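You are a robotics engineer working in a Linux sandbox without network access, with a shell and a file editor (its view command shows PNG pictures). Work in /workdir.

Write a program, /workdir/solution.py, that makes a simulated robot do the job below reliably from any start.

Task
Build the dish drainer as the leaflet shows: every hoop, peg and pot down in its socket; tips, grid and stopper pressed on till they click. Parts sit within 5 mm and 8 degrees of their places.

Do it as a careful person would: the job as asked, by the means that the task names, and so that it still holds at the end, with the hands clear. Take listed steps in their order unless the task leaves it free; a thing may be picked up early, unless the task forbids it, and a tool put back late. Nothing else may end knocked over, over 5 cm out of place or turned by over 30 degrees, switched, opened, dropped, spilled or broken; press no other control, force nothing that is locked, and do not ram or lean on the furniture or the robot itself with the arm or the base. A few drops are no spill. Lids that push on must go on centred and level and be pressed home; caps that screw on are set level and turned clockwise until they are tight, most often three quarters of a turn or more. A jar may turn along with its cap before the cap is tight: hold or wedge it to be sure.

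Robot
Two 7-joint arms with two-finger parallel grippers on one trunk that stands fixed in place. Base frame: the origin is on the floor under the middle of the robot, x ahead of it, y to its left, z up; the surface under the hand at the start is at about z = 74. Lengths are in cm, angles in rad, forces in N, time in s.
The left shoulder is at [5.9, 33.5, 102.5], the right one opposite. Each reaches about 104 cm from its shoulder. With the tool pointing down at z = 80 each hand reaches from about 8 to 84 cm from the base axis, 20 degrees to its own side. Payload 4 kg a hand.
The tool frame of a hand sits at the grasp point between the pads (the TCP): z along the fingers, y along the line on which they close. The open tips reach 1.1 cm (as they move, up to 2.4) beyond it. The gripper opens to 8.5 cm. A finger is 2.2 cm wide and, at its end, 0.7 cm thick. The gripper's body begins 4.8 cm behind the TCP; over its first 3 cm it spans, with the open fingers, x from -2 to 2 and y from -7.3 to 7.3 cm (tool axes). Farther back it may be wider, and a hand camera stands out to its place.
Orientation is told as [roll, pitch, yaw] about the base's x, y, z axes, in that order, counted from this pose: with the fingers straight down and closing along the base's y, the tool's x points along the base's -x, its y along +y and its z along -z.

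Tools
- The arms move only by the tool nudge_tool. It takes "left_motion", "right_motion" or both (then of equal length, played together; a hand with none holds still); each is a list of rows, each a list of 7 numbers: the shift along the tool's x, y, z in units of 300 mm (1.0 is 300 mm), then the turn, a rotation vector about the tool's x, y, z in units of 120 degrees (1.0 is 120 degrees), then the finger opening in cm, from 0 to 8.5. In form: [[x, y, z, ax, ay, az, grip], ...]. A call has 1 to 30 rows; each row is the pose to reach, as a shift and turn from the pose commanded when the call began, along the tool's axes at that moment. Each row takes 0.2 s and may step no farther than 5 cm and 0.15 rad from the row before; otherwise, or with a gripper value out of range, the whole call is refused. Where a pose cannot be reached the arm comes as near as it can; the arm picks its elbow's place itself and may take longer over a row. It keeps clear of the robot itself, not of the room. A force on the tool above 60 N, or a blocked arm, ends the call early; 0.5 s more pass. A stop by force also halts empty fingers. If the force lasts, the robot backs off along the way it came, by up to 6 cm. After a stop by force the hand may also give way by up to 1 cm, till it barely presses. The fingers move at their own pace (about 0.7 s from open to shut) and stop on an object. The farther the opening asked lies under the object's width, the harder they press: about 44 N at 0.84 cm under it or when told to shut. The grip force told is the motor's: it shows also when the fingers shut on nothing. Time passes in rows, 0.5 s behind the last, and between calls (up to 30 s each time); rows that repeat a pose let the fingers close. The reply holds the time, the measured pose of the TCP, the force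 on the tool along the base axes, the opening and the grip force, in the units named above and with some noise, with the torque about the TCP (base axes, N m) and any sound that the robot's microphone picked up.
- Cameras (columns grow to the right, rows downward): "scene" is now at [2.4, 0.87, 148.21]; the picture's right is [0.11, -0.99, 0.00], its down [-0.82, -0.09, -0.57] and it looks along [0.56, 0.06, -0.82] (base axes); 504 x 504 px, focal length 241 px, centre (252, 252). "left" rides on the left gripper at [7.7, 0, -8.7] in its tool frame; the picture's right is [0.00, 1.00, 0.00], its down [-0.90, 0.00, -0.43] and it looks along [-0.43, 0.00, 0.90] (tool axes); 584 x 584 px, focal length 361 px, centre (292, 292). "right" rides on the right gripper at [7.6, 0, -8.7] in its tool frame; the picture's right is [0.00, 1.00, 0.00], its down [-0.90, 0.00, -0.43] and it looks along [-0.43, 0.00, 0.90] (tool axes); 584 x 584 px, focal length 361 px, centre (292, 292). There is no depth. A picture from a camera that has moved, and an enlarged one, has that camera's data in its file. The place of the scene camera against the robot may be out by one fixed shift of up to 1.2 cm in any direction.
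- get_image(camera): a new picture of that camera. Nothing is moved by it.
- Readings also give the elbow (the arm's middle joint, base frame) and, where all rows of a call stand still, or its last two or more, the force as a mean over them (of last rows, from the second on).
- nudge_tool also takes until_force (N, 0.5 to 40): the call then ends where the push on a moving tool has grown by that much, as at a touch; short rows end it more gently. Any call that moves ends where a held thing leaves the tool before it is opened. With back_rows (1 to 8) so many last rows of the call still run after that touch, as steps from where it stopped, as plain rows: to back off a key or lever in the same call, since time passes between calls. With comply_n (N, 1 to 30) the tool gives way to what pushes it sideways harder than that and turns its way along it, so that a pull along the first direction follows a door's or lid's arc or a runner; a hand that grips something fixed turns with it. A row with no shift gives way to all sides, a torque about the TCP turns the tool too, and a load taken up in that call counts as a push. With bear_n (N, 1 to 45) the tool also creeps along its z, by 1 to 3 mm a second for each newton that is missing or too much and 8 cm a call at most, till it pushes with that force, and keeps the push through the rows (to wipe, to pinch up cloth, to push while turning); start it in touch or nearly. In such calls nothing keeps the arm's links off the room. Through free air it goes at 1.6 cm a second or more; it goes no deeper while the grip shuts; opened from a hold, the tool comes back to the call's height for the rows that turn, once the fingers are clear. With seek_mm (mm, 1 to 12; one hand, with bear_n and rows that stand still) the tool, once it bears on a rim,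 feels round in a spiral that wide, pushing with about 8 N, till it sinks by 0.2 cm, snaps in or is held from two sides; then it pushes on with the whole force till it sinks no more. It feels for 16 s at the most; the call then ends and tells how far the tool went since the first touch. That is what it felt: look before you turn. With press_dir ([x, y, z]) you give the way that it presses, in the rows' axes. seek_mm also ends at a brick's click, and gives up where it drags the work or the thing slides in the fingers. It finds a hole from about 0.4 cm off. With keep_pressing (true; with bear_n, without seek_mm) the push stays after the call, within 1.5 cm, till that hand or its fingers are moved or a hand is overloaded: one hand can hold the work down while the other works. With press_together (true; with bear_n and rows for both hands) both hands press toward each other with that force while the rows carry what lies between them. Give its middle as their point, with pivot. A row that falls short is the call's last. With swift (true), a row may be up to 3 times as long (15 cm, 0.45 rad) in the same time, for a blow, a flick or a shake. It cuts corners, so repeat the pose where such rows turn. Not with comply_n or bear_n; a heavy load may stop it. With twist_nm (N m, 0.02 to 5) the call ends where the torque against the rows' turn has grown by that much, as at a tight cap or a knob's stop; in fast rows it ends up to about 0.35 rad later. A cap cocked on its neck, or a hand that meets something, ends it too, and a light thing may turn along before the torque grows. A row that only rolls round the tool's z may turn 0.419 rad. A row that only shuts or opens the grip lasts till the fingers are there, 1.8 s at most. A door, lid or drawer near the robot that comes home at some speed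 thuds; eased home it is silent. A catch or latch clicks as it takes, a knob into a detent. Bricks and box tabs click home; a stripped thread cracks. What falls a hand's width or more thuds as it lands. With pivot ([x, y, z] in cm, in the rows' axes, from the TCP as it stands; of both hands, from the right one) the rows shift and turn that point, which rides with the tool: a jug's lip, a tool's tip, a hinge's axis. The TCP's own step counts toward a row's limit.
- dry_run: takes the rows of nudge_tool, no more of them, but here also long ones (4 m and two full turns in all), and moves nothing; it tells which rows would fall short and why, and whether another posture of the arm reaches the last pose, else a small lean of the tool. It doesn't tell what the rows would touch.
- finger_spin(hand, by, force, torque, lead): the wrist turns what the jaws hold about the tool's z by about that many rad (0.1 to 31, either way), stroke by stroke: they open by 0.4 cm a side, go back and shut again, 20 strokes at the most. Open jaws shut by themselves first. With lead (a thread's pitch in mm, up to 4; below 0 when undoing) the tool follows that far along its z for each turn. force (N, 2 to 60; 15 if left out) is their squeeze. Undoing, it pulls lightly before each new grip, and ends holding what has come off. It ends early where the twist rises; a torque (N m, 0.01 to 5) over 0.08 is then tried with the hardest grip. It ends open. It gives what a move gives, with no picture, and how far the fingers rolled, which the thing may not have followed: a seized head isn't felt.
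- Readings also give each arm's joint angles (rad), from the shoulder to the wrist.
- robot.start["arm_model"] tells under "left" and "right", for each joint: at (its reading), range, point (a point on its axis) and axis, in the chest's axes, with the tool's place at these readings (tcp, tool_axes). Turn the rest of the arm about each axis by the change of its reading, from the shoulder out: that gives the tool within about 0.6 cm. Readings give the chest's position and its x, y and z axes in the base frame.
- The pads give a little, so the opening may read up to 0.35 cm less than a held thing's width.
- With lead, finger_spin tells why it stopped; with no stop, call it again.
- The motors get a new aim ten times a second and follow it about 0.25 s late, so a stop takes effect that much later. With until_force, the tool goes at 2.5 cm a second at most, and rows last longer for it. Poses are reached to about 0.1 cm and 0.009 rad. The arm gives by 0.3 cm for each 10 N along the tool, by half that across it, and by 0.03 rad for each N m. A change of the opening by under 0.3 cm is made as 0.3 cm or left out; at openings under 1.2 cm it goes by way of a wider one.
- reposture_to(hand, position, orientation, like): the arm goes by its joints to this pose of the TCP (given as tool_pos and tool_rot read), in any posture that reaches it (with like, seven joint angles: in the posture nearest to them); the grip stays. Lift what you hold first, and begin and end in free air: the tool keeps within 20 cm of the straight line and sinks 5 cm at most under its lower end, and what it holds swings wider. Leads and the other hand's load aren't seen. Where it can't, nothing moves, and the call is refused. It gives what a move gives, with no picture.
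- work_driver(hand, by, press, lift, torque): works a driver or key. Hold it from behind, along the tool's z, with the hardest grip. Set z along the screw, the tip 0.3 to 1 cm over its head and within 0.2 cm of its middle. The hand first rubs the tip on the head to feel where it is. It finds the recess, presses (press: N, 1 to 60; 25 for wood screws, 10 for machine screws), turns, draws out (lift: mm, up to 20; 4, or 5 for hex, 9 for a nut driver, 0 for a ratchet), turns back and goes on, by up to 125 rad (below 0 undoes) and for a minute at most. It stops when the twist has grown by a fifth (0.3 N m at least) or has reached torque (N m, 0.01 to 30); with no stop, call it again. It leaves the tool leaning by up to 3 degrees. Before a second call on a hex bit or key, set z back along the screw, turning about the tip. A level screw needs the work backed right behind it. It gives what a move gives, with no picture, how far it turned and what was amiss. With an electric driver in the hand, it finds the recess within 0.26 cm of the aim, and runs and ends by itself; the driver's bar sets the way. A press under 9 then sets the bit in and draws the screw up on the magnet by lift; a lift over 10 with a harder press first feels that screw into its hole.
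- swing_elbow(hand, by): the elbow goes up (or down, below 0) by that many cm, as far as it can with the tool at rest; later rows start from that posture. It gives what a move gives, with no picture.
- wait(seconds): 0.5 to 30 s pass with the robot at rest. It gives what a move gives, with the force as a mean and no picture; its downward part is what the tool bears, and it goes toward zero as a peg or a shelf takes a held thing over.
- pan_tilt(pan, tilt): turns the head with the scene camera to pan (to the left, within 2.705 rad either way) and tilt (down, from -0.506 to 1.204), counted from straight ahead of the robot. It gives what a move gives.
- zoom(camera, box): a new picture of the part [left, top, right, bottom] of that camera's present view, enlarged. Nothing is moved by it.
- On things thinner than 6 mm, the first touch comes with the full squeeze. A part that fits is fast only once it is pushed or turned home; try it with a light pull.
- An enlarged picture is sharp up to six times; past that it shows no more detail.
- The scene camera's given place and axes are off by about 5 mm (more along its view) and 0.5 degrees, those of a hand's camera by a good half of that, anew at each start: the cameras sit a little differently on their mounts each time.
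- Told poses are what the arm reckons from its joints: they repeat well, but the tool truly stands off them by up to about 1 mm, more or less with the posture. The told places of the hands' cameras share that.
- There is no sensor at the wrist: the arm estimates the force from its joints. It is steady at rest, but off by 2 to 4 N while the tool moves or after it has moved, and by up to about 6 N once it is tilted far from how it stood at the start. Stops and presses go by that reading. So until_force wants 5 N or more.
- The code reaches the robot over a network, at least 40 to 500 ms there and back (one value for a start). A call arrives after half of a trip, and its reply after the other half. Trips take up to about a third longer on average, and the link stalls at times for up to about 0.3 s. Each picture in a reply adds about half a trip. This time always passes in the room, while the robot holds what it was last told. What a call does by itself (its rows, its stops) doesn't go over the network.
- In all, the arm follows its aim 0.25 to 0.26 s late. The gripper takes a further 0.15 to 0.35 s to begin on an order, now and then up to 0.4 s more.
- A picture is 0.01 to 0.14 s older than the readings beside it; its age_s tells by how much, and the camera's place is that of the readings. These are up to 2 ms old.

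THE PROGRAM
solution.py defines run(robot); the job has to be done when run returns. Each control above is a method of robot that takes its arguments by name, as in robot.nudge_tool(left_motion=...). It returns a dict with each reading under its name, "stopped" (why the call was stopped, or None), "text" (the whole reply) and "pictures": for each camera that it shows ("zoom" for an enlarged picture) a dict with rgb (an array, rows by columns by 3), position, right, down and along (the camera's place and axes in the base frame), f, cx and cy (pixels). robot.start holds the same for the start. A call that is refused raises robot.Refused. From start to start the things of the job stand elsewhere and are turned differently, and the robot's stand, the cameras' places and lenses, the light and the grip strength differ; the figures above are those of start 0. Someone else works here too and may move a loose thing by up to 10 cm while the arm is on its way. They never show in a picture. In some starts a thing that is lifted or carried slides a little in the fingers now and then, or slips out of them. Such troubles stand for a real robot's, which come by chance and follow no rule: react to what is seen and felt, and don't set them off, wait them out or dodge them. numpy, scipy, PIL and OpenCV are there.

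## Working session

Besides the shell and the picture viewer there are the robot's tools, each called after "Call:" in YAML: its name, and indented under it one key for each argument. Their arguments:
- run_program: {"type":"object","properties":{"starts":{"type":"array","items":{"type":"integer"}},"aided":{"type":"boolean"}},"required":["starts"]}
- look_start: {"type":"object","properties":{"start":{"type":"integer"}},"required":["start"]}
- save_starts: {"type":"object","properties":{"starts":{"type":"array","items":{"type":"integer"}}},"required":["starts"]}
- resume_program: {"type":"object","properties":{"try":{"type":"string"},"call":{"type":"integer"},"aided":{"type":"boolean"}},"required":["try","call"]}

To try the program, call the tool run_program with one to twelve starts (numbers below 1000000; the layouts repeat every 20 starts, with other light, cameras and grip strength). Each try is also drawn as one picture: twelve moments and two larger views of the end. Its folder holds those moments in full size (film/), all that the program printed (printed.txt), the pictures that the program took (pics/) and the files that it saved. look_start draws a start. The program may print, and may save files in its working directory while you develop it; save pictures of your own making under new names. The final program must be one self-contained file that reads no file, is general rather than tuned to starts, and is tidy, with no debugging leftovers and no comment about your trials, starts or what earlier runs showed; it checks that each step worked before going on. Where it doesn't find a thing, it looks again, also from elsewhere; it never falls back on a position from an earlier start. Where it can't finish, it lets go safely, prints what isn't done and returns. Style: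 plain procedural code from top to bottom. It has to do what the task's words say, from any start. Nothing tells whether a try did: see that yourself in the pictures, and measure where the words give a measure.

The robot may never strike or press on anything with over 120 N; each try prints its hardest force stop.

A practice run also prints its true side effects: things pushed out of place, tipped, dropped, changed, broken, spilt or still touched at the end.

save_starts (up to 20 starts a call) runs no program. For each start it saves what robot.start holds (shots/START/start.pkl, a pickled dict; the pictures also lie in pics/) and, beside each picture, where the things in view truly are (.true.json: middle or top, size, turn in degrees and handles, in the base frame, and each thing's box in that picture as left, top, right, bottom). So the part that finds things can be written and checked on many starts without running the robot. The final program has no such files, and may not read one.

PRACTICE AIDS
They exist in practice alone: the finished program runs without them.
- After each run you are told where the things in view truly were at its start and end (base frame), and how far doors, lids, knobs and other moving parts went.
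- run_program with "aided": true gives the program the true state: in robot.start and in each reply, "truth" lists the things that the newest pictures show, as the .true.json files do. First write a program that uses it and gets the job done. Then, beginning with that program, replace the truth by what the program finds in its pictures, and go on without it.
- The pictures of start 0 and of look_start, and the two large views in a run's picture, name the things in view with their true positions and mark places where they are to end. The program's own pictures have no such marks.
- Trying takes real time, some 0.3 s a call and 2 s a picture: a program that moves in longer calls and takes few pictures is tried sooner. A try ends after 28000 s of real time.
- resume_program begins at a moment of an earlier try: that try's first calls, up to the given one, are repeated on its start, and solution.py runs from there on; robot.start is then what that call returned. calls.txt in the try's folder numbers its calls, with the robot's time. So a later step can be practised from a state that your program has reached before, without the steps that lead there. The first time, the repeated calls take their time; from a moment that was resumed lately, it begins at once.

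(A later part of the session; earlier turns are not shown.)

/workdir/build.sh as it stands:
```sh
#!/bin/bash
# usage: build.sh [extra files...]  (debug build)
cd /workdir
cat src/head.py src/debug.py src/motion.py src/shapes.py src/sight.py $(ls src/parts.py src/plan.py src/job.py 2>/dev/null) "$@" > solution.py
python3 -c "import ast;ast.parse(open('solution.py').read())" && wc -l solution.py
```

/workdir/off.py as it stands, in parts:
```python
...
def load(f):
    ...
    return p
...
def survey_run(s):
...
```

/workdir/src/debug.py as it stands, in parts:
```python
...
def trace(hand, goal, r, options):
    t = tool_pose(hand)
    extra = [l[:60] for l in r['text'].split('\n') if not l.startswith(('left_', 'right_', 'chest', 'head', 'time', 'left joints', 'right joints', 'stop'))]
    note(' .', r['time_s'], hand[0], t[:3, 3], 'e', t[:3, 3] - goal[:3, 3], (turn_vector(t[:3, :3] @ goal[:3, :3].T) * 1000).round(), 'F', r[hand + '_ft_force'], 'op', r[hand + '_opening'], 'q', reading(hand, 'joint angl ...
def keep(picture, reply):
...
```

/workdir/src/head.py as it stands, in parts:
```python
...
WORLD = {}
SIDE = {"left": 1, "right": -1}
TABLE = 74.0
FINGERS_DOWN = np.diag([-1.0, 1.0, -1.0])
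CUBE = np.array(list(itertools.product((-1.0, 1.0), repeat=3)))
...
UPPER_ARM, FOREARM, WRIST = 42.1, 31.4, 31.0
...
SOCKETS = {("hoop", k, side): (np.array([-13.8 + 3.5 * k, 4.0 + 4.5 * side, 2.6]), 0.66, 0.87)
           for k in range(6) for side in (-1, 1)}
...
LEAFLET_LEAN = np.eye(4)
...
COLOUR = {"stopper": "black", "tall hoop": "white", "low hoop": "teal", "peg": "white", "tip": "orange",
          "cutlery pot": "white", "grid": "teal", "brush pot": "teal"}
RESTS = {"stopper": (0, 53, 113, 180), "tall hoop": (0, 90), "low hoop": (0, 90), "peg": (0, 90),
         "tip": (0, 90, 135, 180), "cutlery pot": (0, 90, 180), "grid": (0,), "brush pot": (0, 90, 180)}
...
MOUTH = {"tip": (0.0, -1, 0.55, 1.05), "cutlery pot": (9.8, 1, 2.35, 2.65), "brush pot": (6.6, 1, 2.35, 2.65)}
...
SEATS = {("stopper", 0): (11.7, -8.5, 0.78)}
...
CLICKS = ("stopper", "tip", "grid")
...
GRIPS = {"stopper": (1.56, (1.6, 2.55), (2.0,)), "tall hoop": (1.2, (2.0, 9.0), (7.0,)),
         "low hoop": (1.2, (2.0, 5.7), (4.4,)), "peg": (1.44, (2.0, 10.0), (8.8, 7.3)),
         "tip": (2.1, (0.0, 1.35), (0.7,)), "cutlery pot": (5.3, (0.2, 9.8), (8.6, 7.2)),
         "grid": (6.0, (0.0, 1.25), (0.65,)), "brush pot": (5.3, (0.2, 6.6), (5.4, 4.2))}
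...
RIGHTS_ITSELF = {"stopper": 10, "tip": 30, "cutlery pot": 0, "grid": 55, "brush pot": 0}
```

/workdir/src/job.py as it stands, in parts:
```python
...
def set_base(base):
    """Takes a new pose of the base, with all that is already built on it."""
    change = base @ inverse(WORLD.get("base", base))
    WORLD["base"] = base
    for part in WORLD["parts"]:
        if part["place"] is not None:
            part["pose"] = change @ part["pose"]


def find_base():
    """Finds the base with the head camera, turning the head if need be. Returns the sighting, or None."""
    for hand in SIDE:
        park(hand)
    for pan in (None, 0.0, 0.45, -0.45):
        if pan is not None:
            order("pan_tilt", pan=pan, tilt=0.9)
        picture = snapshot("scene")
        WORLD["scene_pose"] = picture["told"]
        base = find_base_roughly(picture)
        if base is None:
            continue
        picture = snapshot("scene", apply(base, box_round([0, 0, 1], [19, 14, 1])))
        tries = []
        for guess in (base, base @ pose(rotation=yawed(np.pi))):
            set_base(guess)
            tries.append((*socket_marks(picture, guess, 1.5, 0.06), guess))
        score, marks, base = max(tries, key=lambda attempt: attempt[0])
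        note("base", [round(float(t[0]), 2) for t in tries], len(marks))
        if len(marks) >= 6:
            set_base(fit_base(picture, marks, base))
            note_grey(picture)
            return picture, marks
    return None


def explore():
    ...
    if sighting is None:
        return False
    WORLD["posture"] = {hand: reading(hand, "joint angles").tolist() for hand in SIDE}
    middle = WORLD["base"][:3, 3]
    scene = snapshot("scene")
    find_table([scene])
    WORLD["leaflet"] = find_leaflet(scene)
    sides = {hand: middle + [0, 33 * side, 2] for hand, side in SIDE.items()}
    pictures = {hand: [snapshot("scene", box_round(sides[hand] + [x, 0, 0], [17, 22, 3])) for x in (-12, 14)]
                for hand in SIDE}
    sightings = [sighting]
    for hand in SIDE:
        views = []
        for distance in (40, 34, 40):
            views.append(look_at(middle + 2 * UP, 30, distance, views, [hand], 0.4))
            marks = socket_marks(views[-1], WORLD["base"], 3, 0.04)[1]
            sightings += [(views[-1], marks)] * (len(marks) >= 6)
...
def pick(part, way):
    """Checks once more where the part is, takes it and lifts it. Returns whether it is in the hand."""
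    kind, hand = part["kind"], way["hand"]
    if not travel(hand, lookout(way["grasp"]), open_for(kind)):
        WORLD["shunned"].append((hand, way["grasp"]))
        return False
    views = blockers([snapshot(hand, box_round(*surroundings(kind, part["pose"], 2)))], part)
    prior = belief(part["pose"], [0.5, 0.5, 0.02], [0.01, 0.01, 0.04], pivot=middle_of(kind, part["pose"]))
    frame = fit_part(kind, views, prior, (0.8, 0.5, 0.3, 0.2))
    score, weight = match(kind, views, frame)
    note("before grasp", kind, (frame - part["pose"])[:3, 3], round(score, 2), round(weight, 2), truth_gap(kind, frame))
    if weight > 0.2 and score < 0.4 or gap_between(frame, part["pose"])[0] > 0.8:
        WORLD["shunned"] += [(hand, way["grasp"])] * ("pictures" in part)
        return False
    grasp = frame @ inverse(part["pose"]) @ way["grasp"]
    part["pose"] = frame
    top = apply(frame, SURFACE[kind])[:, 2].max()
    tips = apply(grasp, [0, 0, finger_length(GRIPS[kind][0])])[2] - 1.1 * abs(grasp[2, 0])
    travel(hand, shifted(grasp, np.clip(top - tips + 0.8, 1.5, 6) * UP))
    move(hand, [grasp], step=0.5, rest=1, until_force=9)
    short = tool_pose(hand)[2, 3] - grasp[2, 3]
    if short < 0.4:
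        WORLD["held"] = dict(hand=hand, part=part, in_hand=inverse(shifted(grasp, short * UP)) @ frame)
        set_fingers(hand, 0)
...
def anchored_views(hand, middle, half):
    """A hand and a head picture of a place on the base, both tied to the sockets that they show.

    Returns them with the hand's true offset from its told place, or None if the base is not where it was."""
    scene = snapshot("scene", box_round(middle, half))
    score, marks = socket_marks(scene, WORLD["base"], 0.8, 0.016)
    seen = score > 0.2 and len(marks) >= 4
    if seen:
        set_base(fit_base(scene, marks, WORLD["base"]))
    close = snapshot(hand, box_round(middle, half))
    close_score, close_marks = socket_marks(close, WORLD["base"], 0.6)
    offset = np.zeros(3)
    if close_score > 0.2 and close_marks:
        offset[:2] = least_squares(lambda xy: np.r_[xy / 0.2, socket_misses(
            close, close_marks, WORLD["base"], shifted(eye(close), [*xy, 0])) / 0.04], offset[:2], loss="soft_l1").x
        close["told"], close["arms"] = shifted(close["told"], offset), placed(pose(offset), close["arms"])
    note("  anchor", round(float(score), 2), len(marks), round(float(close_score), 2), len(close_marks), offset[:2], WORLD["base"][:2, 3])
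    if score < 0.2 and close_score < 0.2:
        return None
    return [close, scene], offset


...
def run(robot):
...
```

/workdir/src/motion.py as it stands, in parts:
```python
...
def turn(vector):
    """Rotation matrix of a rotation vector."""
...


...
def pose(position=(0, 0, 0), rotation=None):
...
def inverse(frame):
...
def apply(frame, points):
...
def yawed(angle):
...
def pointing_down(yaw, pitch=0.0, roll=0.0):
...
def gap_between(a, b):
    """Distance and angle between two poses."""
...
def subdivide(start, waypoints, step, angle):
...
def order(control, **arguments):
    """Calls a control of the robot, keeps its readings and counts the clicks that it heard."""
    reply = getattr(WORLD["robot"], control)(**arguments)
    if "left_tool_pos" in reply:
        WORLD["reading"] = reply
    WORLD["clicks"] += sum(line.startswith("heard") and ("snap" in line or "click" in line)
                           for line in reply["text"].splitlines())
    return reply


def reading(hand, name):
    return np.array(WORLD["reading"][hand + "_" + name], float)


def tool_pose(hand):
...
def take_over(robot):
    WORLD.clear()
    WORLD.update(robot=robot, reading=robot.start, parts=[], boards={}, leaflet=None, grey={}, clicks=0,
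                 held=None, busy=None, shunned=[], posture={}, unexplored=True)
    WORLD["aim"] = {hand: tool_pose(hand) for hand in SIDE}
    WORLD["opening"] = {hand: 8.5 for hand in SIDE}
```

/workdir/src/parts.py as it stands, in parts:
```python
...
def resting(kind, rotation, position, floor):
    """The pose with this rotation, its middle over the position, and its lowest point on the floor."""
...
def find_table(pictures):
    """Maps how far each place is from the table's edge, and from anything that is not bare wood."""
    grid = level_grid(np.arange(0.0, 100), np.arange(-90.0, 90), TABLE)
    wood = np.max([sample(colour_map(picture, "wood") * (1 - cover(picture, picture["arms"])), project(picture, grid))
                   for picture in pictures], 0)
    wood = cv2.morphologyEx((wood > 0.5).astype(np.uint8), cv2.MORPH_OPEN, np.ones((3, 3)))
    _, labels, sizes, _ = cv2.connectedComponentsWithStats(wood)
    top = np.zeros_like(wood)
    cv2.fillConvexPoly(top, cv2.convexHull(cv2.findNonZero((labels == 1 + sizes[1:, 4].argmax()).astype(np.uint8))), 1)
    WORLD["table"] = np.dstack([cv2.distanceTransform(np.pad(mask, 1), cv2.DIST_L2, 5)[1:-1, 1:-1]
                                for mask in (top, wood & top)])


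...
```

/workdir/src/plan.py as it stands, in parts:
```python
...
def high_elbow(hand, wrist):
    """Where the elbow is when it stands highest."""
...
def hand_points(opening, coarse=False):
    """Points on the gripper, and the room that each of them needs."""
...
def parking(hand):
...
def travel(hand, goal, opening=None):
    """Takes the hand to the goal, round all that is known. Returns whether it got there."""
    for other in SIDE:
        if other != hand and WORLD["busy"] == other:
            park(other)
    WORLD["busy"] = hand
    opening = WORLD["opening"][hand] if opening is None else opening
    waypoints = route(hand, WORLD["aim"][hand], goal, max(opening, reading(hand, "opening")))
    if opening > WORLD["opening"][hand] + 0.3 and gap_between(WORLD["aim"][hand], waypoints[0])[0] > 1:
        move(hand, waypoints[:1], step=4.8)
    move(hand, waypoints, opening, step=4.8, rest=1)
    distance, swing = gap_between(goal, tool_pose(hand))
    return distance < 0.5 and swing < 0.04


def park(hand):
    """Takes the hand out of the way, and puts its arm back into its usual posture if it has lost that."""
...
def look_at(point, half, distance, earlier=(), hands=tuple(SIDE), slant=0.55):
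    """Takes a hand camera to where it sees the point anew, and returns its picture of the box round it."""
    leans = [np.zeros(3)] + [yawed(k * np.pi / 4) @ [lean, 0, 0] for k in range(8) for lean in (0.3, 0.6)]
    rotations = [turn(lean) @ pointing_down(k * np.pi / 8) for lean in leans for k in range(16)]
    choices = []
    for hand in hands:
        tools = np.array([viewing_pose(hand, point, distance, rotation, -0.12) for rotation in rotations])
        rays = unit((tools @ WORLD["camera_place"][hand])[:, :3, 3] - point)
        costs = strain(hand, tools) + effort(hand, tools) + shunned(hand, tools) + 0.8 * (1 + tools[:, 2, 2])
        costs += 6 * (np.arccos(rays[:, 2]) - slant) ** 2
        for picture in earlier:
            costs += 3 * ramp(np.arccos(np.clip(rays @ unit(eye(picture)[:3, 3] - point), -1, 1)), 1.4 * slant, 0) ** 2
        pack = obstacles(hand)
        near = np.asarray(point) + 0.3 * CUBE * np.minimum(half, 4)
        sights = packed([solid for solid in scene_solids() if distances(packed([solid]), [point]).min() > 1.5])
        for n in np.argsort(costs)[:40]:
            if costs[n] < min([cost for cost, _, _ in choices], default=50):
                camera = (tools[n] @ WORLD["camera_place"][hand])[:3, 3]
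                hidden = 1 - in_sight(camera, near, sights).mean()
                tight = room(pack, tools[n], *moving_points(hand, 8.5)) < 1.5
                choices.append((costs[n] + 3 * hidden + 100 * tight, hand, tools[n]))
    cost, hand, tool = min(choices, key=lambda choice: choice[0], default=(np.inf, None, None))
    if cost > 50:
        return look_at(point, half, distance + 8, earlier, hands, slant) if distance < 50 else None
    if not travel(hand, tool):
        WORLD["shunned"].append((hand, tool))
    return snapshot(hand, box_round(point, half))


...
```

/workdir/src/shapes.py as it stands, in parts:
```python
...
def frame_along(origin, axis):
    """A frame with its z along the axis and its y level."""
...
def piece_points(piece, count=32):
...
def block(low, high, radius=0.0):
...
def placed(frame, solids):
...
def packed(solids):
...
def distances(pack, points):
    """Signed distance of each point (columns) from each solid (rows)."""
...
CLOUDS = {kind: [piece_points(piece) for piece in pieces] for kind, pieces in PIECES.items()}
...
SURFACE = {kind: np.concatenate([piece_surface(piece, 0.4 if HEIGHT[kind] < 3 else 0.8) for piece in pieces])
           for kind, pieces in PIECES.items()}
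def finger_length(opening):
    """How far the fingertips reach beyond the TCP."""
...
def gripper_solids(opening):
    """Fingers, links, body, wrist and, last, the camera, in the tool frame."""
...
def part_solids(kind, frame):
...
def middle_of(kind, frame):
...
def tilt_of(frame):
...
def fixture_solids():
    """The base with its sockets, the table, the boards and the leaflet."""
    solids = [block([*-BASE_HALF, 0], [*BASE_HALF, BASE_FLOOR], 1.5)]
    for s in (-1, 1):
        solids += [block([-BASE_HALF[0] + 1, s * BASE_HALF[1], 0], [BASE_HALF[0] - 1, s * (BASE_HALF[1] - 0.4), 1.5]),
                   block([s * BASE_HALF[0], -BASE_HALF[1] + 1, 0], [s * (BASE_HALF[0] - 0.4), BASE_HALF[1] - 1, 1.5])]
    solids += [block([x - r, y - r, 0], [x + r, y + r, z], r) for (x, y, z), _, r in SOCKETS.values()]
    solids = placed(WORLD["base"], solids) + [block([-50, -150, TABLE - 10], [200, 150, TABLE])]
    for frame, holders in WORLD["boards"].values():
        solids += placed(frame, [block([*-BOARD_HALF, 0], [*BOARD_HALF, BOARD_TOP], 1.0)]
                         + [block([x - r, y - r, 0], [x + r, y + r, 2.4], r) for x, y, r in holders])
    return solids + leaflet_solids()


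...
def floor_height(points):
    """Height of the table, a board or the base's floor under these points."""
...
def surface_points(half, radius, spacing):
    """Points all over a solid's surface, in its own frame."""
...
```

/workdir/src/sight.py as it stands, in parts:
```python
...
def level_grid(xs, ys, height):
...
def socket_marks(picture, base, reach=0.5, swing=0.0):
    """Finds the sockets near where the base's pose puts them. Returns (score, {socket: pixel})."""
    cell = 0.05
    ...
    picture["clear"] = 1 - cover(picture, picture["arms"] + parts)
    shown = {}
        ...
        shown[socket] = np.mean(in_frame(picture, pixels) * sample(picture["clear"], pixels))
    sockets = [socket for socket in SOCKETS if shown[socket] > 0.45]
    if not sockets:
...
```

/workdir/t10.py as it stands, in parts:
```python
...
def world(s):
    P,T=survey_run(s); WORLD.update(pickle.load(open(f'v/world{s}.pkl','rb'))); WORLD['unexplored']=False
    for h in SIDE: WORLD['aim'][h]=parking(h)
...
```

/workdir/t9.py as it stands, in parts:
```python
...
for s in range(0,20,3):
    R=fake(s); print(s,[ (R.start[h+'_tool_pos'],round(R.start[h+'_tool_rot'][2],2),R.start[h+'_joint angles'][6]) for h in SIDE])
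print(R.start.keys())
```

```bash
cd /workdir
./build.sh
```

```text
1853 solution.py
```

Call:
run_program:
  starts: [8,0,1,2]
  aided: true

```text
start 8: the program crashed; ended at 0 s after 0 calls; force stops 0; side effects: none; picture: runs/012_start8/film.png
truly, at the start (base frame, cm): drainer base middle [48.4, 5.0, 75.3], turned -89.0 degrees; tall hoop middle [41.4, 47.0, 80.6], turned -94.0 degrees; tall hoop middle [56.3, 46.0, 80.6], turned -94.0 degrees; tall hoop middle [40.8, 39.6, 80.6], turned -94.0 degrees; low hoop middle [55.8, 38.5, 78.9], turned -94.0 degrees; low hoop middle [40.3, 32.1, 78.9], turned -94.0 degrees; low hoop middle [55.3, 31.0, 78.9], turned -94.0 degrees; glass peg middle [38.0, -27.2, 80.2], turned -86.0 degrees; glass peg middle [44.2, -26.9, 80.2], turned -86.0 degrees; glass peg middle [50.4, -26.5, 80.2], turned -86.0 degrees; cutlery pot middle [64.9, -24.5, 79.7], turned -43.0 degrees; brush pot middle [40.0, -37.8, 78.1], turned 65.0 degrees; peg tip middle [57.9, -20.1, 75.7], turned -101.0 degrees; peg tip middle [59.3, -16.1, 75.7], turned -66.0 degrees; peg tip middle [40.6, -31.4, 75.7], turned -133.0 degrees; cutlery grid middle [57.8, -37.6, 75.4], turned -58.0 degrees
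truly, at the end (base frame, cm): drainer base middle [48.4, 5.0, 75.3], turned -89.0 degrees; tall hoop middle [41.4, 47.0, 80.6], turned -94.0 degrees; tall hoop middle [56.3, 46.0, 80.6], turned -94.0 degrees; tall hoop middle [40.8, 39.6, 80.6], turned -94.0 degrees; low hoop middle [55.8, 38.5, 78.9], turned -94.0 degrees; low hoop middle [40.3, 32.1, 78.9], turned -94.0 degrees; low hoop middle [55.3, 31.0, 78.9], turned -94.0 degrees; glass peg middle [38.0, -27.2, 80.2], turned -86.0 degrees; glass peg middle [44.2, -26.9, 80.2], turned -86.0 degrees; glass peg middle [50.4, -26.5, 80.2], turned -86.0 degrees; cutlery pot middle [64.9, -24.5, 79.7], turned -43.0 degrees; brush pot middle [40.0, -37.8, 78.1], turned 65.0 degrees; peg tip middle [57.9, -20.1, 75.7], turned -101.0 degrees; peg tip middle [59.3, -16.1, 75.7], turned -66.0 degrees; peg tip middle [40.6, -31.4, 75.7], turned -133.0 degrees; cutlery grid middle [57.8, -37.6, 75.4], turned -58.0 degrees
Traceback (most recent call last):
  File "solution.py", line 1055, in run
    if explore():
       ~~~~~~~^^
  File "solution.py", line 673, in explore
    sighting = find_base()
  File "solution.py", line 648, in find_base
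    park(hand)
    ~~~~^^^^^^
  File "solution.py", line 1608, in park
    if not travel(hand, parking(hand)) or reading(hand, "elbow")[2] < 122 or reading(hand, "joint angles")[5] < 0:
           ~~~~~~^^^^^^^^^^^^^^^^^^^^^
  File "solution.py", line 1597, in travel
    waypoints = route(hand, WORLD["aim"][hand], goal, max(opening, reading(hand, "opening")))
  File "solution.py", line 1557, in route
    pack = obstacles(hand, held and held["part"])
  File "solution.py", line 1503, in obstacles
    solids = scene_solids(leave_out) + robot_solids(other, idle, 8.5, high_elbow(other, apply(idle, [0, 0, -WRIST])))
             ~~~~~~~~~~~~^^^^^^^^^^^
  File "solution.py", line 398, in scene_solids
    return fixture_solids() + [solid for part in WORLD["parts"] if part is not leave_out
           ~~~~~~~~~~~~~~^^
  File "solution.py", line 382, in fixture_solids
    solids = placed(WORLD["base"], solids) + [block([-50, -150, TABLE - 10], [200, 150, TABLE])]
                    ~~~~~^^^^^^^^
KeyError: 'base'

start 0: the program crashed; ended at 0 s after 0 calls; force stops 0; side effects: none; picture: runs/012_start0/film.png
truly, at the start (base frame, cm): drainer base middle [50.9, 11.0, 75.3], turned -90.0 degrees; tall hoop middle [42.8, 49.5, 80.6], turned -90.0 degrees; tall hoop middle [57.8, 49.6, 80.6], turned -90.0 degrees; tall hoop middle [42.9, 42.0, 80.6], turned -90.0 degrees; low hoop middle [57.9, 42.1, 78.9], turned -90.0 degrees; low hoop middle [42.9, 34.5, 78.9], turned -90.0 degrees; low hoop middle [57.9, 34.6, 78.9], turned -90.0 degrees; glass peg middle [37.8, -24.8, 80.2], turned -92.0 degrees; glass peg middle [44.0, -25.1, 80.2], turned -92.0 degrees; glass peg middle [50.1, -25.3, 80.2], turned -92.0 degrees; cutlery pot middle [71.5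, -33.3, 76.7], turned -102.0 degrees; brush pot middle [53.6, -15.4, 78.1], turned 29.0 degrees; peg tip middle [62.3, -14.1, 75.7], turned -178.0 degrees; peg tip middle [37.3, -16.4, 75.7], turned -103.0 degrees; peg tip middle [33.6, -32.0, 75.7], turned -97.0 degrees; cutlery grid middle [31.3, -37.5, 75.0], turned 90.0 degrees
truly, at the end (base frame, cm): drainer base middle [50.9, 11.0, 75.3], turned -90.0 degrees; tall hoop middle [42.8, 49.5, 80.6], turned -90.0 degrees; tall hoop middle [57.8, 49.6, 80.6], turned -90.0 degrees; tall hoop middle [42.9, 42.0, 80.6], turned -90.0 degrees; low hoop middle [57.9, 42.1, 78.9], turned -90.0 degrees; low hoop middle [42.9, 34.5, 78.9], turned -90.0 degrees; low hoop middle [57.9, 34.6, 78.9], turned -90.0 degrees; glass peg middle [37.8, -24.8, 80.2], turned -92.0 degrees; glass peg middle [44.0, -25.1, 80.2], turned -92.0 degrees; glass peg middle [50.1, -25.3, 80.2], turned -92.0 degrees; cutlery pot middle [71.5, -33.3, 76.7], turned -102.0 degrees; brush pot middle [53.6, -15.4, 78.1], turned 29.0 degrees; peg tip middle [62.3, -14.1, 75.7], turned -178.0 degrees; peg tip middle [37.3, -16.4, 75.7], turned -103.0 degrees; peg tip middle [33.6, -32.0, 75.7], turned -97.0 degrees; cutlery grid middle [31.3, -37.5, 75.0], turned 90.0 degrees
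Traceback (most recent call last):
  File "solution.py", line 1055, in run
    if explore():
       ~~~~~~~^^
  File "solution.py", line 673, in explore
    sighting = find_base()
  File "solution.py", line 648, in find_base
    park(hand)
    ~~~~^^^^^^
  File "solution.py", line 1608, in park
    if not travel(hand, parking(hand)) or reading(hand, "elbow")[2] < 122 or reading(hand, "joint angles")[5] < 0:
           ~~~~~~^^^^^^^^^^^^^^^^^^^^^
  File "solution.py", line 1597, in travel
    waypoints = route(hand, WORLD["aim"][hand], goal, max(opening, reading(hand, "opening")))
  File "solution.py", line 1557, in route
    pack = obstacles(hand, held and held["part"])
  File "solution.py", line 1503, in obstacles
    solids = scene_solids(leave_out) + robot_solids(other, idle, 8.5, high_elbow(other, apply(idle, [0, 0, -WRIST])))
             ~~~~~~~~~~~~^^^^^^^^^^^
  File "solution.py", line 398, in scene_solids
    return fixture_solids() + [solid for part in WORLD["parts"] if part is not leave_out
           ~~~~~~~~~~~~~~^^
  File "solution.py", line 382, in fixture_solids
    solids = placed(WORLD["base"], solids) + [block([-50, -150, TABLE - 10], [200, 150, TABLE])]
                    ~~~~~^^^^^^^^
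KeyError: 'base'

start 1: the program crashed; ended at 0 s after 0 calls; force stops 0; side effects: none; picture: runs/012_start1/film.png
truly, at the start (base frame, cm): drainer base middle [36.9, 3.4, 75.3], turned -86.0 degrees; tall hoop middle [30.6, 45.4, 80.6], turned -88.0 degrees; tall hoop middle [45.6, 45.8, 80.6], turned -88.0 degrees; tall hoop middle [30.8, 37.9, 80.6], turned -88.0 degrees; low hoop middle [45.8, 38.3, 78.9], turned -88.0 degrees; low hoop middle [31.0, 30.4, 78.9], turned -88.0 degrees; low hoop middle [46.0, 30.8, 78.9], turned -88.0 degrees; glass peg middle [27.0, -29.5, 80.2], turned -90.0 degrees; glass peg middle [33.2, -29.5, 80.2], turned -90.0 degrees; glass peg middle [39.4, -29.5, 80.2], turned -90.0 degrees; cutlery pot middle [60.5, -31.6, 76.7], turned 87.0 degrees; brush pot middle [41.4, -21.5, 78.1], turned -63.0 degrees; peg tip middle [21.3, -20.5, 74.9], turned 59.0 degrees; peg tip middle [46.4, -36.1, 75.7], turned 79.0 degrees; peg tip middle [19.5, -25.7, 74.9], turned -133.0 degrees; cutlery grid middle [33.1, -39.8, 75.4], turned 26.0 degrees
truly, at the end (base frame, cm): drainer base middle [36.9, 3.4, 75.3], turned -86.0 degrees; tall hoop middle [30.6, 45.4, 80.6], turned -88.0 degrees; tall hoop middle [45.6, 45.8, 80.6], turned -88.0 degrees; tall hoop middle [30.8, 37.9, 80.6], turned -88.0 degrees; low hoop middle [45.8, 38.3, 78.9], turned -88.0 degrees; low hoop middle [31.0, 30.4, 78.9], turned -88.0 degrees; low hoop middle [46.0, 30.8, 78.9], turned -88.0 degrees; glass peg middle [27.0, -29.5, 80.2], turned -90.0 degrees; glass peg middle [33.2, -29.5, 80.2], turned -90.0 degrees; glass peg middle [39.4, -29.5, 80.2], turned -90.0 degrees; cutlery pot middle [60.5, -31.6, 76.7], turned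 87.0 degrees; brush pot middle [41.4, -21.5, 78.1], turned -63.0 degrees; peg tip middle [21.3, -20.5, 74.9], turned 59.0 degrees; peg tip middle [46.4, -36.1, 75.7], turned 79.0 degrees; peg tip middle [19.5, -25.7, 74.9], turned -133.0 degrees; cutlery grid middle [33.1, -39.8, 75.4], turned 26.0 degrees
Traceback (most recent call last):
  File "solution.py", line 1055, in run
    if explore():
       ~~~~~~~^^
  File "solution.py", line 673, in explore
    sighting = find_base()
  File "solution.py", line 648, in find_base
    park(hand)
    ~~~~^^^^^^
  File "solution.py", line 1608, in park
    if not travel(hand, parking(hand)) or reading(hand, "elbow")[2] < 122 or reading(hand, "joint angles")[5] < 0:
           ~~~~~~^^^^^^^^^^^^^^^^^^^^^
  File "solution.py", line 1597, in travel
    waypoints = route(hand, WORLD["aim"][hand], goal, max(opening, reading(hand, "opening")))
  File "solution.py", line 1557, in route
    pack = obstacles(hand, held and held["part"])
  File "solution.py", line 1503, in obstacles
    solids = scene_solids(leave_out) + robot_solids(other, idle, 8.5, high_elbow(other, apply(idle, [0, 0, -WRIST])))
             ~~~~~~~~~~~~^^^^^^^^^^^
  File "solution.py", line 398, in scene_solids
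    return fixture_solids() + [solid for part in WORLD["parts"] if part is not leave_out
           ~~~~~~~~~~~~~~^^
  File "solution.py", line 382, in fixture_solids
    solids = placed(WORLD["base"], solids) + [block([-50, -150, TABLE - 10], [200, 150, TABLE])]
                    ~~~~~^^^^^^^^
KeyError: 'base'

start 2: the program crashed; ended at 0 s after 0 calls; force stops 0; side effects: none; picture: runs/012_start2/film.png
truly, at the start (base frame, cm): drainer base middle [36.3, 1.0, 75.3], turned -177.0 degrees; tall hoop middle [31.1, 45.5, 80.6], turned -93.0 degrees; tall hoop middle [46.1, 44.8, 80.6], turned -93.0 degrees; tall hoop middle [30.8, 38.0, 80.6], turned -93.0 degrees; low hoop middle [45.8, 37.3, 78.9], turned -93.0 degrees; low hoop middle [30.4, 30.5, 78.9], turned -93.0 degrees; low hoop middle [45.4, 29.8, 78.9], turned -93.0 degrees; glass peg middle [27.6, -27.9, 80.2], turned -96.0 degrees; glass peg middle [33.8, -28.6, 80.2], turned -96.0 degrees; glass peg middle [40.0, -29.3, 80.2], turned -96.0 degrees; cutlery pot middle [56.2, -42.0, 79.3], turned 165.0 degrees; brush pot middle [35.4, -17.1, 78.1], turned 87.0 degrees; peg tip middle [22.6, -23.3, 75.3], turned -126.0 degrees; peg tip middle [34.0, -25.1, 75.7], turned 84.0 degrees; peg tip middle [44.3, -29.6, 75.7], turned 158.0 degrees; cutlery grid middle [54.3, -30.0, 75.4], turned 20.0 degrees
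truly, at the end (base frame, cm): drainer base middle [36.3, 1.0, 75.3], turned -177.0 degrees; tall hoop middle [31.1, 45.5, 80.6], turned -93.0 degrees; tall hoop middle [46.1, 44.8, 80.6], turned -93.0 degrees; tall hoop middle [30.8, 38.0, 80.6], turned -93.0 degrees; low hoop middle [45.8, 37.3, 78.9], turned -93.0 degrees; low hoop middle [30.4, 30.5, 78.9], turned -93.0 degrees; low hoop middle [45.4, 29.8, 78.9], turned -93.0 degrees; glass peg middle [27.6, -27.9, 80.2], turned -96.0 degrees; glass peg middle [33.8, -28.6, 80.2], turned -96.0 degrees; glass peg middle [40.0, -29.3, 80.2], turned -96.0 degrees; cutlery pot middle [56.2, -42.0, 79.3], turned 165.0 degrees; brush pot middle [35.4, -17.1, 78.1], turned 87.0 degrees; peg tip middle [22.6, -23.3, 75.3], turned -126.0 degrees; peg tip middle [34.0, -25.1, 75.7], turned 84.0 degrees; peg tip middle [44.3, -29.6, 75.7], turned 158.0 degrees; cutlery grid middle [54.3, -30.0, 75.4], turned 20.0 degrees
Traceback (most recent call last):
  File "solution.py", line 1055, in run
    if explore():
       ~~~~~~~^^
  File "solution.py", line 673, in explore
    sighting = find_base()
  File "solution.py", line 648, in find_base
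    park(hand)
    ~~~~^^^^^^
  File "solution.py", line 1608, in park
    if not travel(hand, parking(hand)) or reading(hand, "elbow")[2] < 122 or reading(hand, "joint angles")[5] < 0:
           ~~~~~~^^^^^^^^^^^^^^^^^^^^^
  File "solution.py", line 1597, in travel
    waypoints = route(hand, WORLD["aim"][hand], goal, max(opening, reading(hand, "opening")))
  File "solution.py", line 1557, in route
    pack = obstacles(hand, held and held["part"])
  File "solution.py", line 1503, in obstacles
    solids = scene_solids(leave_out) + robot_solids(other, idle, 8.5, high_elbow(other, apply(idle, [0, 0, -WRIST])))
             ~~~~~~~~~~~~^^^^^^^^^^^
  File "solution.py", line 398, in scene_solids
    return fixture_solids() + [solid for part in WORLD["parts"] if part is not leave_out
           ~~~~~~~~~~~~~~^^
  File "solution.py", line 382, in fixture_solids
    solids = placed(WORLD["base"], solids) + [block([-50, -150, TABLE - 10], [200, 150, TABLE])]
                    ~~~~~^^^^^^^^
KeyError: 'base'
```

```bash
cd /workdir
sed -i 's#$(ls src/parts.py src/plan.py src/job.py 2>/dev/null)#src/parts.py src/plan.py src/job.py#' build.sh
python3 - <<'EOF'
s=open('/workdir/src/shapes.py').read()
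s=s.replace('''    """The base with its sockets, the table, the boards and the leaflet."""
''','''    """The base with its sockets, the table, the boards and the leaflet."""
    table = block([-50, -150, TABLE - 10], [200, 150, TABLE])
    if WORLD["base"] is None:
        return [table]
''').replace('''+ [block([-50, -150, TABLE - 10], [200, 150, TABLE])]''','+ [table]')
open('/workdir/src/shapes.py','w').write(s)
m=open('/workdir/src/motion.py').read()
m=m.replace("parts=[], boards={}","base=None, parts=[], boards={}")
open('/workdir/src/motion.py','w').write(m)
j=open('/workdir/src/job.py').read()
j=j.replace('''    change = base @ inverse(WORLD.get("base", base))
    WORLD["base"] = base
    for part in WORLD["parts"]:
        if part["place"] is not None:
            part["pose"] = change @ part["pose"]
''','''    for part in WORLD["parts"]:
        if part["place"] is not None:
            part["pose"] = base @ inverse(WORLD["base"]) @ part["pose"]
    WORLD["base"] = base
''')
open('/workdir/src/job.py','w').write(j)
EOF
cat > mock.py <<'EOF'
"""Crude kinematic stand-in for the robot, to catch programming errors: python3 mock.py LAYOUT [drop_at_pick_n ...]"""
exec(open('off.py').read())
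import copy, io
s=int(sys.argv[1]); DROPS=[int(a) for a in sys.argv[2:]]
P,T=survey_run(s); W=pickle.load(open(f'v/world{s}.pkl','rb')); BASE=WORLD['base']; START=pickle.load(open(f'shots/{s}/start.pkl','rb'))
PLACE=dict(WORLD['camera_place']); SCENE=WORLD['scene_pose']; WORLD.update(W); FIX=fixture_solids()
RGB={'white':(235,232,225),'teal':(20,130,120),'orange':(240,110,20),'black':(25,25,25)}
rng=np.random.default_rng(s)
class Refused(Exception): pass
class Mock:
    Refused=Refused
    def __init__(m):
        m.start=START; m.t=0; m.tool={h:pose(START[h+'_tool_pos'],pointing_down(*START[h+'_tool_rot'][::-1])) for h in SIDE}; m.op={h:8.5 for h in SIDE}
        m.parts=copy.deepcopy(W['parts']); m.held=None; m.picks=0; m.heard=''; m.carried=0
    def reply(m,stopped=None,**k):
        r=dict(stopped=stopped,text=m.heard,time_s=round(m.t,1),**k); m.heard=''
        for h in SIDE:
            t=m.tool[h]; r.update({h+'_tool_pos':t[:3,3].tolist(),h+'_tool_rot':Rotation.from_matrix(t[:3,:3]@FINGERS_DOWN).as_euler('xyz').tolist(),h+'_ft_force':[0,0,0],h+'_opening':m.op[h],h+'_joint angles':[0,0,0,1,0,1,0],h+'_elbow':high_elbow(h,apply(t,[0,0,-WRIST])).tolist()})
        r['truth']=[dict(name=p['kind'],centre=middle_of(p['kind'],p['pose']),tilt=round(np.degrees(tilt_of(p['pose'])))) for p in m.parts]
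        return r
    def settle(m,p,drop=False):
        k=p['kind']; F=p['pose']
        for step,xyz in SEATS.items():
            S=BASE@pose(xyz)
            if step[0]==k and not drop and np.linalg.norm((S-F)[:2,3])<.5 and abs(S[2,3]-F[2,3])<1.5: p['pose']=S; return
        tl=np.degrees(tilt_of(F)); rest=0 if tl<=RIGHTS_ITSELF.get(k,0)+5 else min(RESTS[k],key=lambda r:abs(r-tl)); R=frame_along([0,0,0],F[:3,2])[:3,:3]@turn([0,np.radians(rest-tl),0]); c=middle_of(k,F)
        if drop:
            for _ in range(99):
                R=yawed(rng.uniform(0,7))@turn([0,np.radians(rng.choice(RESTS[k][1:] or [0])),0]); c2=c+[*rng.normal(0,6,2),0]; G=resting(k,R,c2,floor_height(c2[None])[0])
                if c2[0]>BASE[0,3]-15 and distances(packed(FIX+[x for q in m.parts if q is not p for x in part_solids(q['kind'],q['pose'])]),apply(G,SURFACE[k])).min()>-.1: break
            c=c2; print('DROPPED',k,c)
        p['pose']=resting(k,R,c,floor_height(c[None])[0])
    def dry_run(m,**k): return dict(text='every row is in reach',stopped=None)
    def pan_tilt(m,**k): return m.reply()
    def reposture_to(m,hand,position,orientation,like): m.tool[hand]=pose(position,pointing_down(*orientation[::-1])); return m.reply()
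    def nudge_tool(m,left_motion=None,right_motion=None,until_force=None,**k):
        h='left' if left_motion else 'right'; rows=left_motion or right_motion; o=m.tool[h]; assert 1<=len(rows)<=30; m.t+=.7
        for r in rows:
            g=o@pose(np.array(r[:3])*30,turn(np.array(r[3:6])*np.radians(120))); d,a=gap_between(g,m.tool[h]); assert d<=5 and a<=.15,(d,a); m.tool[h]=g; m.t+=.2
            if m.held and m.held[0]==h:
                p=m.held[1]; p['pose']=g@m.held[2]; m.carried+=d
                if r[6]>m.op[h]: m.held=None; m.settle(p); m.op[h]=r[6]
                elif m.picks in DROPS and m.carried>12: m.held=None; m.settle(p,True); m.op[h]=0; return m.reply('the held thing left the tool')
                elif p['kind'] in CLICKS and until_force and r is rows[-1]: m.heard='heard: snap'
            else:
                for p in m.parts:
                    w=GRIPS[p['kind']][0]
                    if r[6]<w<m.op[h] and distances(packed(part_solids(p['kind'],p['pose'])),apply(g,[[x,0,finger_length(w)-.1] for x in (-.7,0,.7)])).min()<0: m.held=(h,p,inverse(g)@p['pose']); m.op[h]=w; m.picks+=1; m.carried=0
                if not(m.held and m.held[0]==h): m.op[h]=r[6]
            gap=distances(packed(FIX+[x for p in m.parts if not(m.held and p is m.held[1]) for x in part_solids(p['kind'],p['pose'])]),apply(g,hand_points(round(m.op[h],1))[0])).min()
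            if gap<-.3: print('HIT',h,round(float(gap),1),g[:3,3],round(m.t))
        return m.reply()
    def render(m,camera,box=None):
        raw=START['pictures'][camera]; n=len(raw['rgb']); E=SCENE if camera=='scene' else m.tool[camera]@PLACE[camera]; f,c=raw['f'],np.array([raw['cx'],raw['cy']])
        if box: z=584/(box[2]-box[0]); f*=z; c=(c-box[:2])*z; n=584
        im=np.full((n,n,3),(60,55,55),np.uint8); V=inverse(E); m.t+=.4
        def fill(pts,col):
            L=apply(V,pts); L=L[L[:,2]>1.5]
            if len(L)>2: cv2.fillConvexPoly(im,cv2.convexHull((np.clip(c+f*L[:,:2]/L[:,2:]-.5,-9e3,9e3)*16).astype(np.int32)),tuple(map(int,col)),cv2.LINE_AA,4)
        disc=lambda F,r,z=0:piece_points((F,[(z,r)]))
        fill(level_grid(np.linspace(BASE[0,3]-19,BASE[0,3]+50,15),np.linspace(-90,95,15),74).reshape(-1,3),(175,140,100))
        for F,hs in W['boards'].values(): fill(apply(F,CUBE*[16,12,.4]+[0,0,.4]),(150,125,88))
        fill(apply(W['leaflet']@LEAFLET_LEAN,CUBE*[0,21.1,15]+[0,0,15]),(230,228,225))
        fill(apply(BASE,CUBE*[16.5,12,.6]+[0,0,.6]),(110,108,108))
        for cen,i,o in SOCKETS.values():
            F=BASE@pose(cen); fill(np.r_[disc(F,o),disc(F,o,.7-cen[2])],(80,78,78)); fill(disc(F,o),(135,133,133)); fill(disc(F,i),(60,58,58))
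        items=[(apply(p['pose'],cl),np.array(RGB[COLOUR[p['kind']]]),p) for p in m.parts for cl in CLOUDS[p['kind']]]
        for h in SIDE: items+=[(apply(F,surface_points(hf,r,max(r/2,hf.max()))),(30,30,30),None) for F,hf,r in placed(m.tool[h],gripper_solids(m.op[h])[:8 if h==camera else None])]
        for pts,col,p in sorted(items,key=lambda it:-np.linalg.norm(it[0].mean(0)-E[:3,3])):
            fill(pts,col)
            if p and p['kind'] in MOUTH:
                z,sg,i,o=MOUTH[p['kind']]
                if sg*p['pose'][:3,2]@(E[:3,3]-apply(p['pose'],[0,0,z]))>0: fill(disc(p['pose'],i,z),col*.6)
        return dict(rgb=im,position=E[:3,3],right=E[:3,0],down=E[:3,1],along=E[:3,2],f=f,cx=c[0],cy=c[1])
    def get_image(m,camera): return m.reply(pictures={camera:m.render(camera)})
    def zoom(m,camera,box): return m.reply(pictures={'zoom':m.render(camera,box)})
_keep=lambda p,r:p
LOG=open(f'v/mock{s}.txt','w'); R=Mock(); t0=time.time(); run(R)
print('mock',s,'sim',round(R.t),'cpu',round(time.time()-t0),'picks',R.picks,'seated',sum(any(st[0]==p['kind'] and np.allclose((BASE@pose(x))[:3,3],p['pose'][:3,3]) for p in R.parts) for st,x in SEATS.items()))
EOF
export OMP_NUM_THREADS=1; timeout 500 python3 mock.py 8 2>&1 | tail -12; grep -v '^ \.\|^PIC' v/mock8.txt | tail -12 | cut -c1-200
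```

```text
    ~~~~^^^^^^
  File "/workdir/src/plan.py", line 165, in park
    if not travel(hand, parking(hand)) or reading(hand, "elbow")[2] < 122 or reading(hand, "joint angles")[5] < 0:
           ~~~~~~^^^^^^^^^^^^^^^^^^^^^
  File "/workdir/src/plan.py", line 154, in travel
    waypoints = route(hand, WORLD["aim"][hand], goal, max(opening, reading(hand, "opening")))
  File "/workdir/src/plan.py", line 115, in route
    body = moving_points(hand, opening)
  File "/workdir/src/plan.py", line 77, in moving_points
    points, needs = hand_points(round(opening, 1))
                                ~~~~~^^^^^^^^^^^^
TypeError: type numpy.ndarray doesn't define __round__ method
```

```bash
cd /workdir; python3 - <<'EOF'
m=open('/workdir/src/motion.py').read()
m=m.replace('''    return np.array(WORLD["reading"][hand + "_" + name], float)''','''    return np.array(WORLD["reading"][hand + "_" + name], float)[()]''')
open('/workdir/src/motion.py','w').write(m)
EOF
export OMP_NUM_THREADS=1; timeout 560 python3 mock.py 8 2>&1 | tail -8; grep -v '^ \.\|^PIC' v/mock8.txt | tail -12 | cut -c1-200
```

```text
  File "/workdir/src/plan.py", line 165, in park
    if not travel(hand, parking(hand)) or reading(hand, "elbow")[2] < 122 or reading(hand, "joint angles")[5] < 0:
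           ~~~~~~^^^^^^^^^^^^^^^^^^^^^
  File "/workdir/src/plan.py", line 154, in travel
    waypoints = route(hand, WORLD["aim"][hand], goal, max(opening, reading(hand, "opening")))
  File "/workdir/src/plan.py", line 122, in route
    spare = min(room(pack, tool, *body) for tool in subdivide(first, middle, 2.4, 0.14))
ValueError: min() iterable argument is empty
examined brush pot [ 39.96 -37.82  78.13] 0 1.05 T [0.09 0.05 0.05] tilt 0/0
way ('right', False, 0.1, 'lean', array([0., 0.]), 'to', 0)
before grasp brush pot [-0.   -0.04  0.01] 0.97 1.0 T [0.09 0.01 0.06] tilt 0/0
  anchor 0.36 1 0.56 1 [0.03 0.03] [48.27  4.96]
  held brush pot 0.83 [ 0.02  0.02 -0.03] [-0. -0. -0.] T [-0.07 -0.04  0.09] tilt 0/0
  held brush pot 0.79 [ 0.01  0.02 -0.04] [-0. -0. -0.] T [-0.07 -0.04  0.09] tilt 0/0
  correction [ 0.01 -0.01 -0.03] 0.004
  inserted brush pot left -0.4
  clicked False -0.4
== ('brush pot', 0) 1 562.3
  anchor 0.23 0 0.0 0 [0. 0.] [48.27  4.96]
checked ('brush pot', 0) 0.96 1.07 rise 0.14 T [-0.06 -0.03  0.14] tilt 0/0
```

```bash
cd /workdir
python3 - <<'EOF'
p=open('/workdir/src/plan.py').read()
p=p.replace("for tool in subdivide(first, middle, 2.4, 0.14))","for tool in [first] + subdivide(first, middle, 2.4, 0.14))")
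p=p.replace('''    WORLD["busy"] = hand
    if not travel(hand, parking(hand)) or''','''    if gap_between(tool_pose(hand), parking(hand))[0] < 1:
        return
    if not travel(hand, parking(hand)) or''')
p=p.replace('''    for other in SIDE:
        if other != hand and WORLD["busy"] == other:
            park(other)
''','''    if WORLD["busy"] not in (None, hand):
        park(WORLD["busy"])
''')
open('/workdir/src/plan.py','w').write(p)
s=open('/workdir/src/sight.py').read()
s=s.replace("if shown[socket] > 0.45]","if shown[socket] > 0.35]")
open('/workdir/src/sight.py','w').write(s)
j=open('/workdir/src/job.py').read()
j=j.replace('''    if score < 0.2 and close_score < 0.2:
        return None
''','')
open('/workdir/src/job.py','w').write(j)
EOF
export OMP_NUM_THREADS=1; (timeout 560 python3 mock.py 1 2>&1 | tail -8) & (timeout 560 python3 mock.py 3 3 9 14 2>&1 | tail -8); wait; ./build.sh
```

```text
HIT right -0.4 [36.41 -8.31 82.12] 620
HIT right -0.4 [36.41 -8.31 81.84] 620
HIT right -0.4 [36.41 -8.31 81.28] 620
HIT right -0.4 [36.41 -8.31 81.  ] 621
HIT right -0.3 [36.41 -8.31 80.72] 622
HIT right -0.3 [36.41 -8.31 80.72] 622
HIT right -0.5 [36.41 -8.31 81.72] 623
mock 1 sim 628 cpu 40 picks 18 seated 16
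HIT right -0.6 [36.9   4.19 81.74] 1079
Not done: tall hoop 1
Not done: tall hoop 2
Not done: tall hoop 3
Not done: low hoop 1
Not done: low hoop 2
Not done: low hoop 3
mock 3 sim 1085 cpu 61 picks 16 seated 10
1853 solution.py
```

```bash
cd /workdir; grep -v '^ \.\|^PIC' v/mock3.txt | sed -n '1,200p' | grep -v "^  fit" | head -40 | cut -c1-170; grep -v '^ \.\|^PIC' v/mock1.txt | tail -22 | cut -c1-170
```

```text
base [0.51, 0.1] 18
leaflet 0.28461733 (array([68.71, -3.  ]), np.float64(-0.019999999999999685))
calibration 0.10245614317977328 {'left': array([ 0.03, -0.03, -0.04, -1.19, -0.57, -1.14]), 'right': array([-0.04, -0.02, -0.04, -1.09,  1.56, -0.72]), 'scene': array([ 0
hunt low hoop [48.31 34.66 76.  ]
hunt low hoop [ 58.31 -22.    76.  ]
hunt low hoop [ 36.31 -22.    76.  ]
hunt low hoop [ 80.31 -22.    76.  ]
hunt low hoop [ 58.31 -44.    76.  ]
hunt low hoop [ 36.31 -44.    76.  ]
hunt low hoop [ 80.31 -44.    76.  ]
hunt low hoop [ 58.31 -66.    76.  ]
hunt low hoop [ 36.31 -66.    76.  ]
hunt low hoop [ 80.31 -66.    76.  ]
hunt tall hoop [48.31 34.66 76.  ]
hunt tall hoop [ 58.31 -22.    76.  ]
hunt tall hoop [ 36.31 -22.    76.  ]
hunt tall hoop [ 80.31 -22.    76.  ]
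hunt tall hoop [ 58.31 -44.    76.  ]
hunt tall hoop [ 36.31 -44.    76.  ]
hunt tall hoop [ 80.31 -44.    76.  ]
hunt tall hoop [ 58.31 -66.    76.  ]
hunt tall hoop [ 36.31 -66.    76.  ]
hunt tall hoop [ 80.31 -66.    76.  ]
== ('stopper', 0) 0 200.7
examined stopper [ 62.22 -32.72  76.17] 0 0.96 T [0.05 0.   0.02] tilt 0/0
way ('right', False, 0.7, 'lean', array([0., 0.]), 'to', 0)
before grasp stopper [-0.    0.02  0.01] 0.97 1.0 T [0.06 0.02 0.03] tilt 0/0
  anchor 0.56 6 0.55 2 [-0.03  0.01] [48.31  1.65]
  held stopper 0.83 [ 0.03  0.   -0.06] [-0.  0. -0.] T [-0.04 -0.07  0.09] tilt 0/0
  held stopper 0.8 [ 0.05  0.   -0.06] [-0.    0.02  0.  ] T [-0.04 -0.07  0.1 ] tilt 1/0
  correction [ 0.02 -0.01 -0.06] 0.005
  inserted stopper left -0.4
  clicked True -0.4
== ('stopper', 0) 1 230.2
  anchor 0.56 5 0.55 1 [-0.02  0.01] [48.31  1.65]
checked ('stopper', 0) 0.93 1.75 rise 0.21 T [-0.04 -0.05  0.21] tilt 1/0
== ('tall hoop', 0) 0 231.0
hunt tall hoop [48.31 34.65 76.  ]
hunt tall hoop [ 58.31 -22.    76.  ]
hunt tall hoop [ 36.31 -22.    76.  ]
  held grid 0.84 [ 0.03 -0.    0.09] [ 0.   -0.01  0.  ] T [-0.02  0.04  0.06] tilt 1/0
  correction [ 0.04 -0.05 -0.04] 0.009
  inserted grid left -0.4
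  clicked True -0.4
== ('grid', 0) 1 595.5
  anchor 0.43 2 0.56 2 [-0.01 -0.03] [36.86  3.45]
checked ('grid', 0) 0.95 1.68 rise 0.12 T [-0.04  0.04  0.12] tilt 0/0
== ('brush pot', 0) 0 596.3
  fit brush pot 0.54 1.04 [ 41.47 -21.34  78.14] 0
examined brush pot [ 41.47 -21.34  78.14] 0 1.04 T [0.1  0.05 0.04] tilt 0/0
way ('right', False, 0.1, 'lean', array([0., 0.]), 'to', 0)
before grasp brush pot [-0.02 -0.03  0.01] 0.97 1.0 T [0.07 0.02 0.05] tilt 0/0
  anchor 0.34 1 0.42 1 [0.01 0.02] [36.86  3.45]
  held brush pot 0.85 [-0.02  0.03 -0.04] [-0.   -0.01 -0.  ] T [-0.05 -0.04  0.09] tilt 0/0
  held brush pot 0.81 [-0.02  0.03 -0.05] [-0.   -0.01 -0.  ] T [-0.05 -0.03  0.1 ] tilt 0/0
  correction [ 0.01 -0.01 -0.04] 0.006
  inserted brush pot left -0.4
  clicked False -0.4
== ('brush pot', 0) 1 623.3
  anchor 0.24 0 0.29 1 [0.03 0.05] [36.86  3.45]
checked ('brush pot', 0) 0.97 1.0 rise 0.14 T [-0.03 -0.01  0.14] tilt 0/0
END 627.8 0 pictures
```

```bash
cd /workdir; python3 - <<'EOF'
j=open('/workdir/src/job.py').read()
j=j.replace('''    kind, hand = part["kind"], way["hand"]
    if not travel''','''    kind, hand = part["kind"], way["hand"]
    part["pose"] = way["grasp"] @ inverse(way["hold"])
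    if not travel''')
j=j.replace('''    grasp = frame @ inverse(part["pose"]) @ way["grasp"]
''','''    grasp = frame @ way["hold"]
''')
open('/workdir/src/job.py','w').write(j)
p=open('/workdir/src/parts.py').read()
p=p.replace('''    cv2.fillConvexPoly(top, cv2.convexHull(cv2.findNonZero((labels == 1 + sizes[1:, 4].argmax()).astype(np.uint8))), 1)
''','''    large = wood * (sizes[labels, 4] > 0.15 * sizes[1:, 4].max())
    cv2.fillConvexPoly(top, cv2.convexHull(cv2.findNonZero(large)), 1)
''')
open('/workdir/src/parts.py','w').write(p)
EOF
export OMP_NUM_THREADS=1; (timeout 560 python3 mock.py 1 2>&1 | tail -8) & (timeout 560 python3 mock.py 3 3 9 14 2>&1 | tail -12); wait; ./build.sh
```

```text
HIT left -0.6 [30.93 45.34 87.35] 124
HIT left -0.4 [45.51 45.74 87.37] 161
HIT left -0.4 [45.51 45.74 87.37] 161
HIT left -0.4 [45.77 38.3  84.07] 215
HIT left -0.4 [45.77 38.3  84.07] 215
HIT left -0.4 [46.01 30.85 84.07] 253
HIT left -0.4 [46.01 30.85 84.07] 253
mock 1 sim 575 cpu 41 picks 18 seated 16
DROPPED tall hoop [37.85 22.98 91.05]
HIT right -0.3 [56.39  1.18 84.97] 191
HIT right -0.4 [56.39  1.18 86.3 ] 191
HIT left -0.4 [56.21 37.62 87.37] 210
HIT left -0.4 [56.21 37.62 87.37] 210
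HIT left -0.4 [40.27 23.83 84.08] 272
HIT left -0.4 [40.27 23.83 84.08] 272
HIT left -0.4 [55.16 22.72 84.07] 310
HIT left -0.4 [55.16 22.72 84.07] 310
DROPPED peg [ 51.05 -16.43  95.69]
DROPPED tip [ 53.61 -27.24  91.24]
mock 3 sim 766 cpu 57 picks 24 seated 16
1855 solution.py
```

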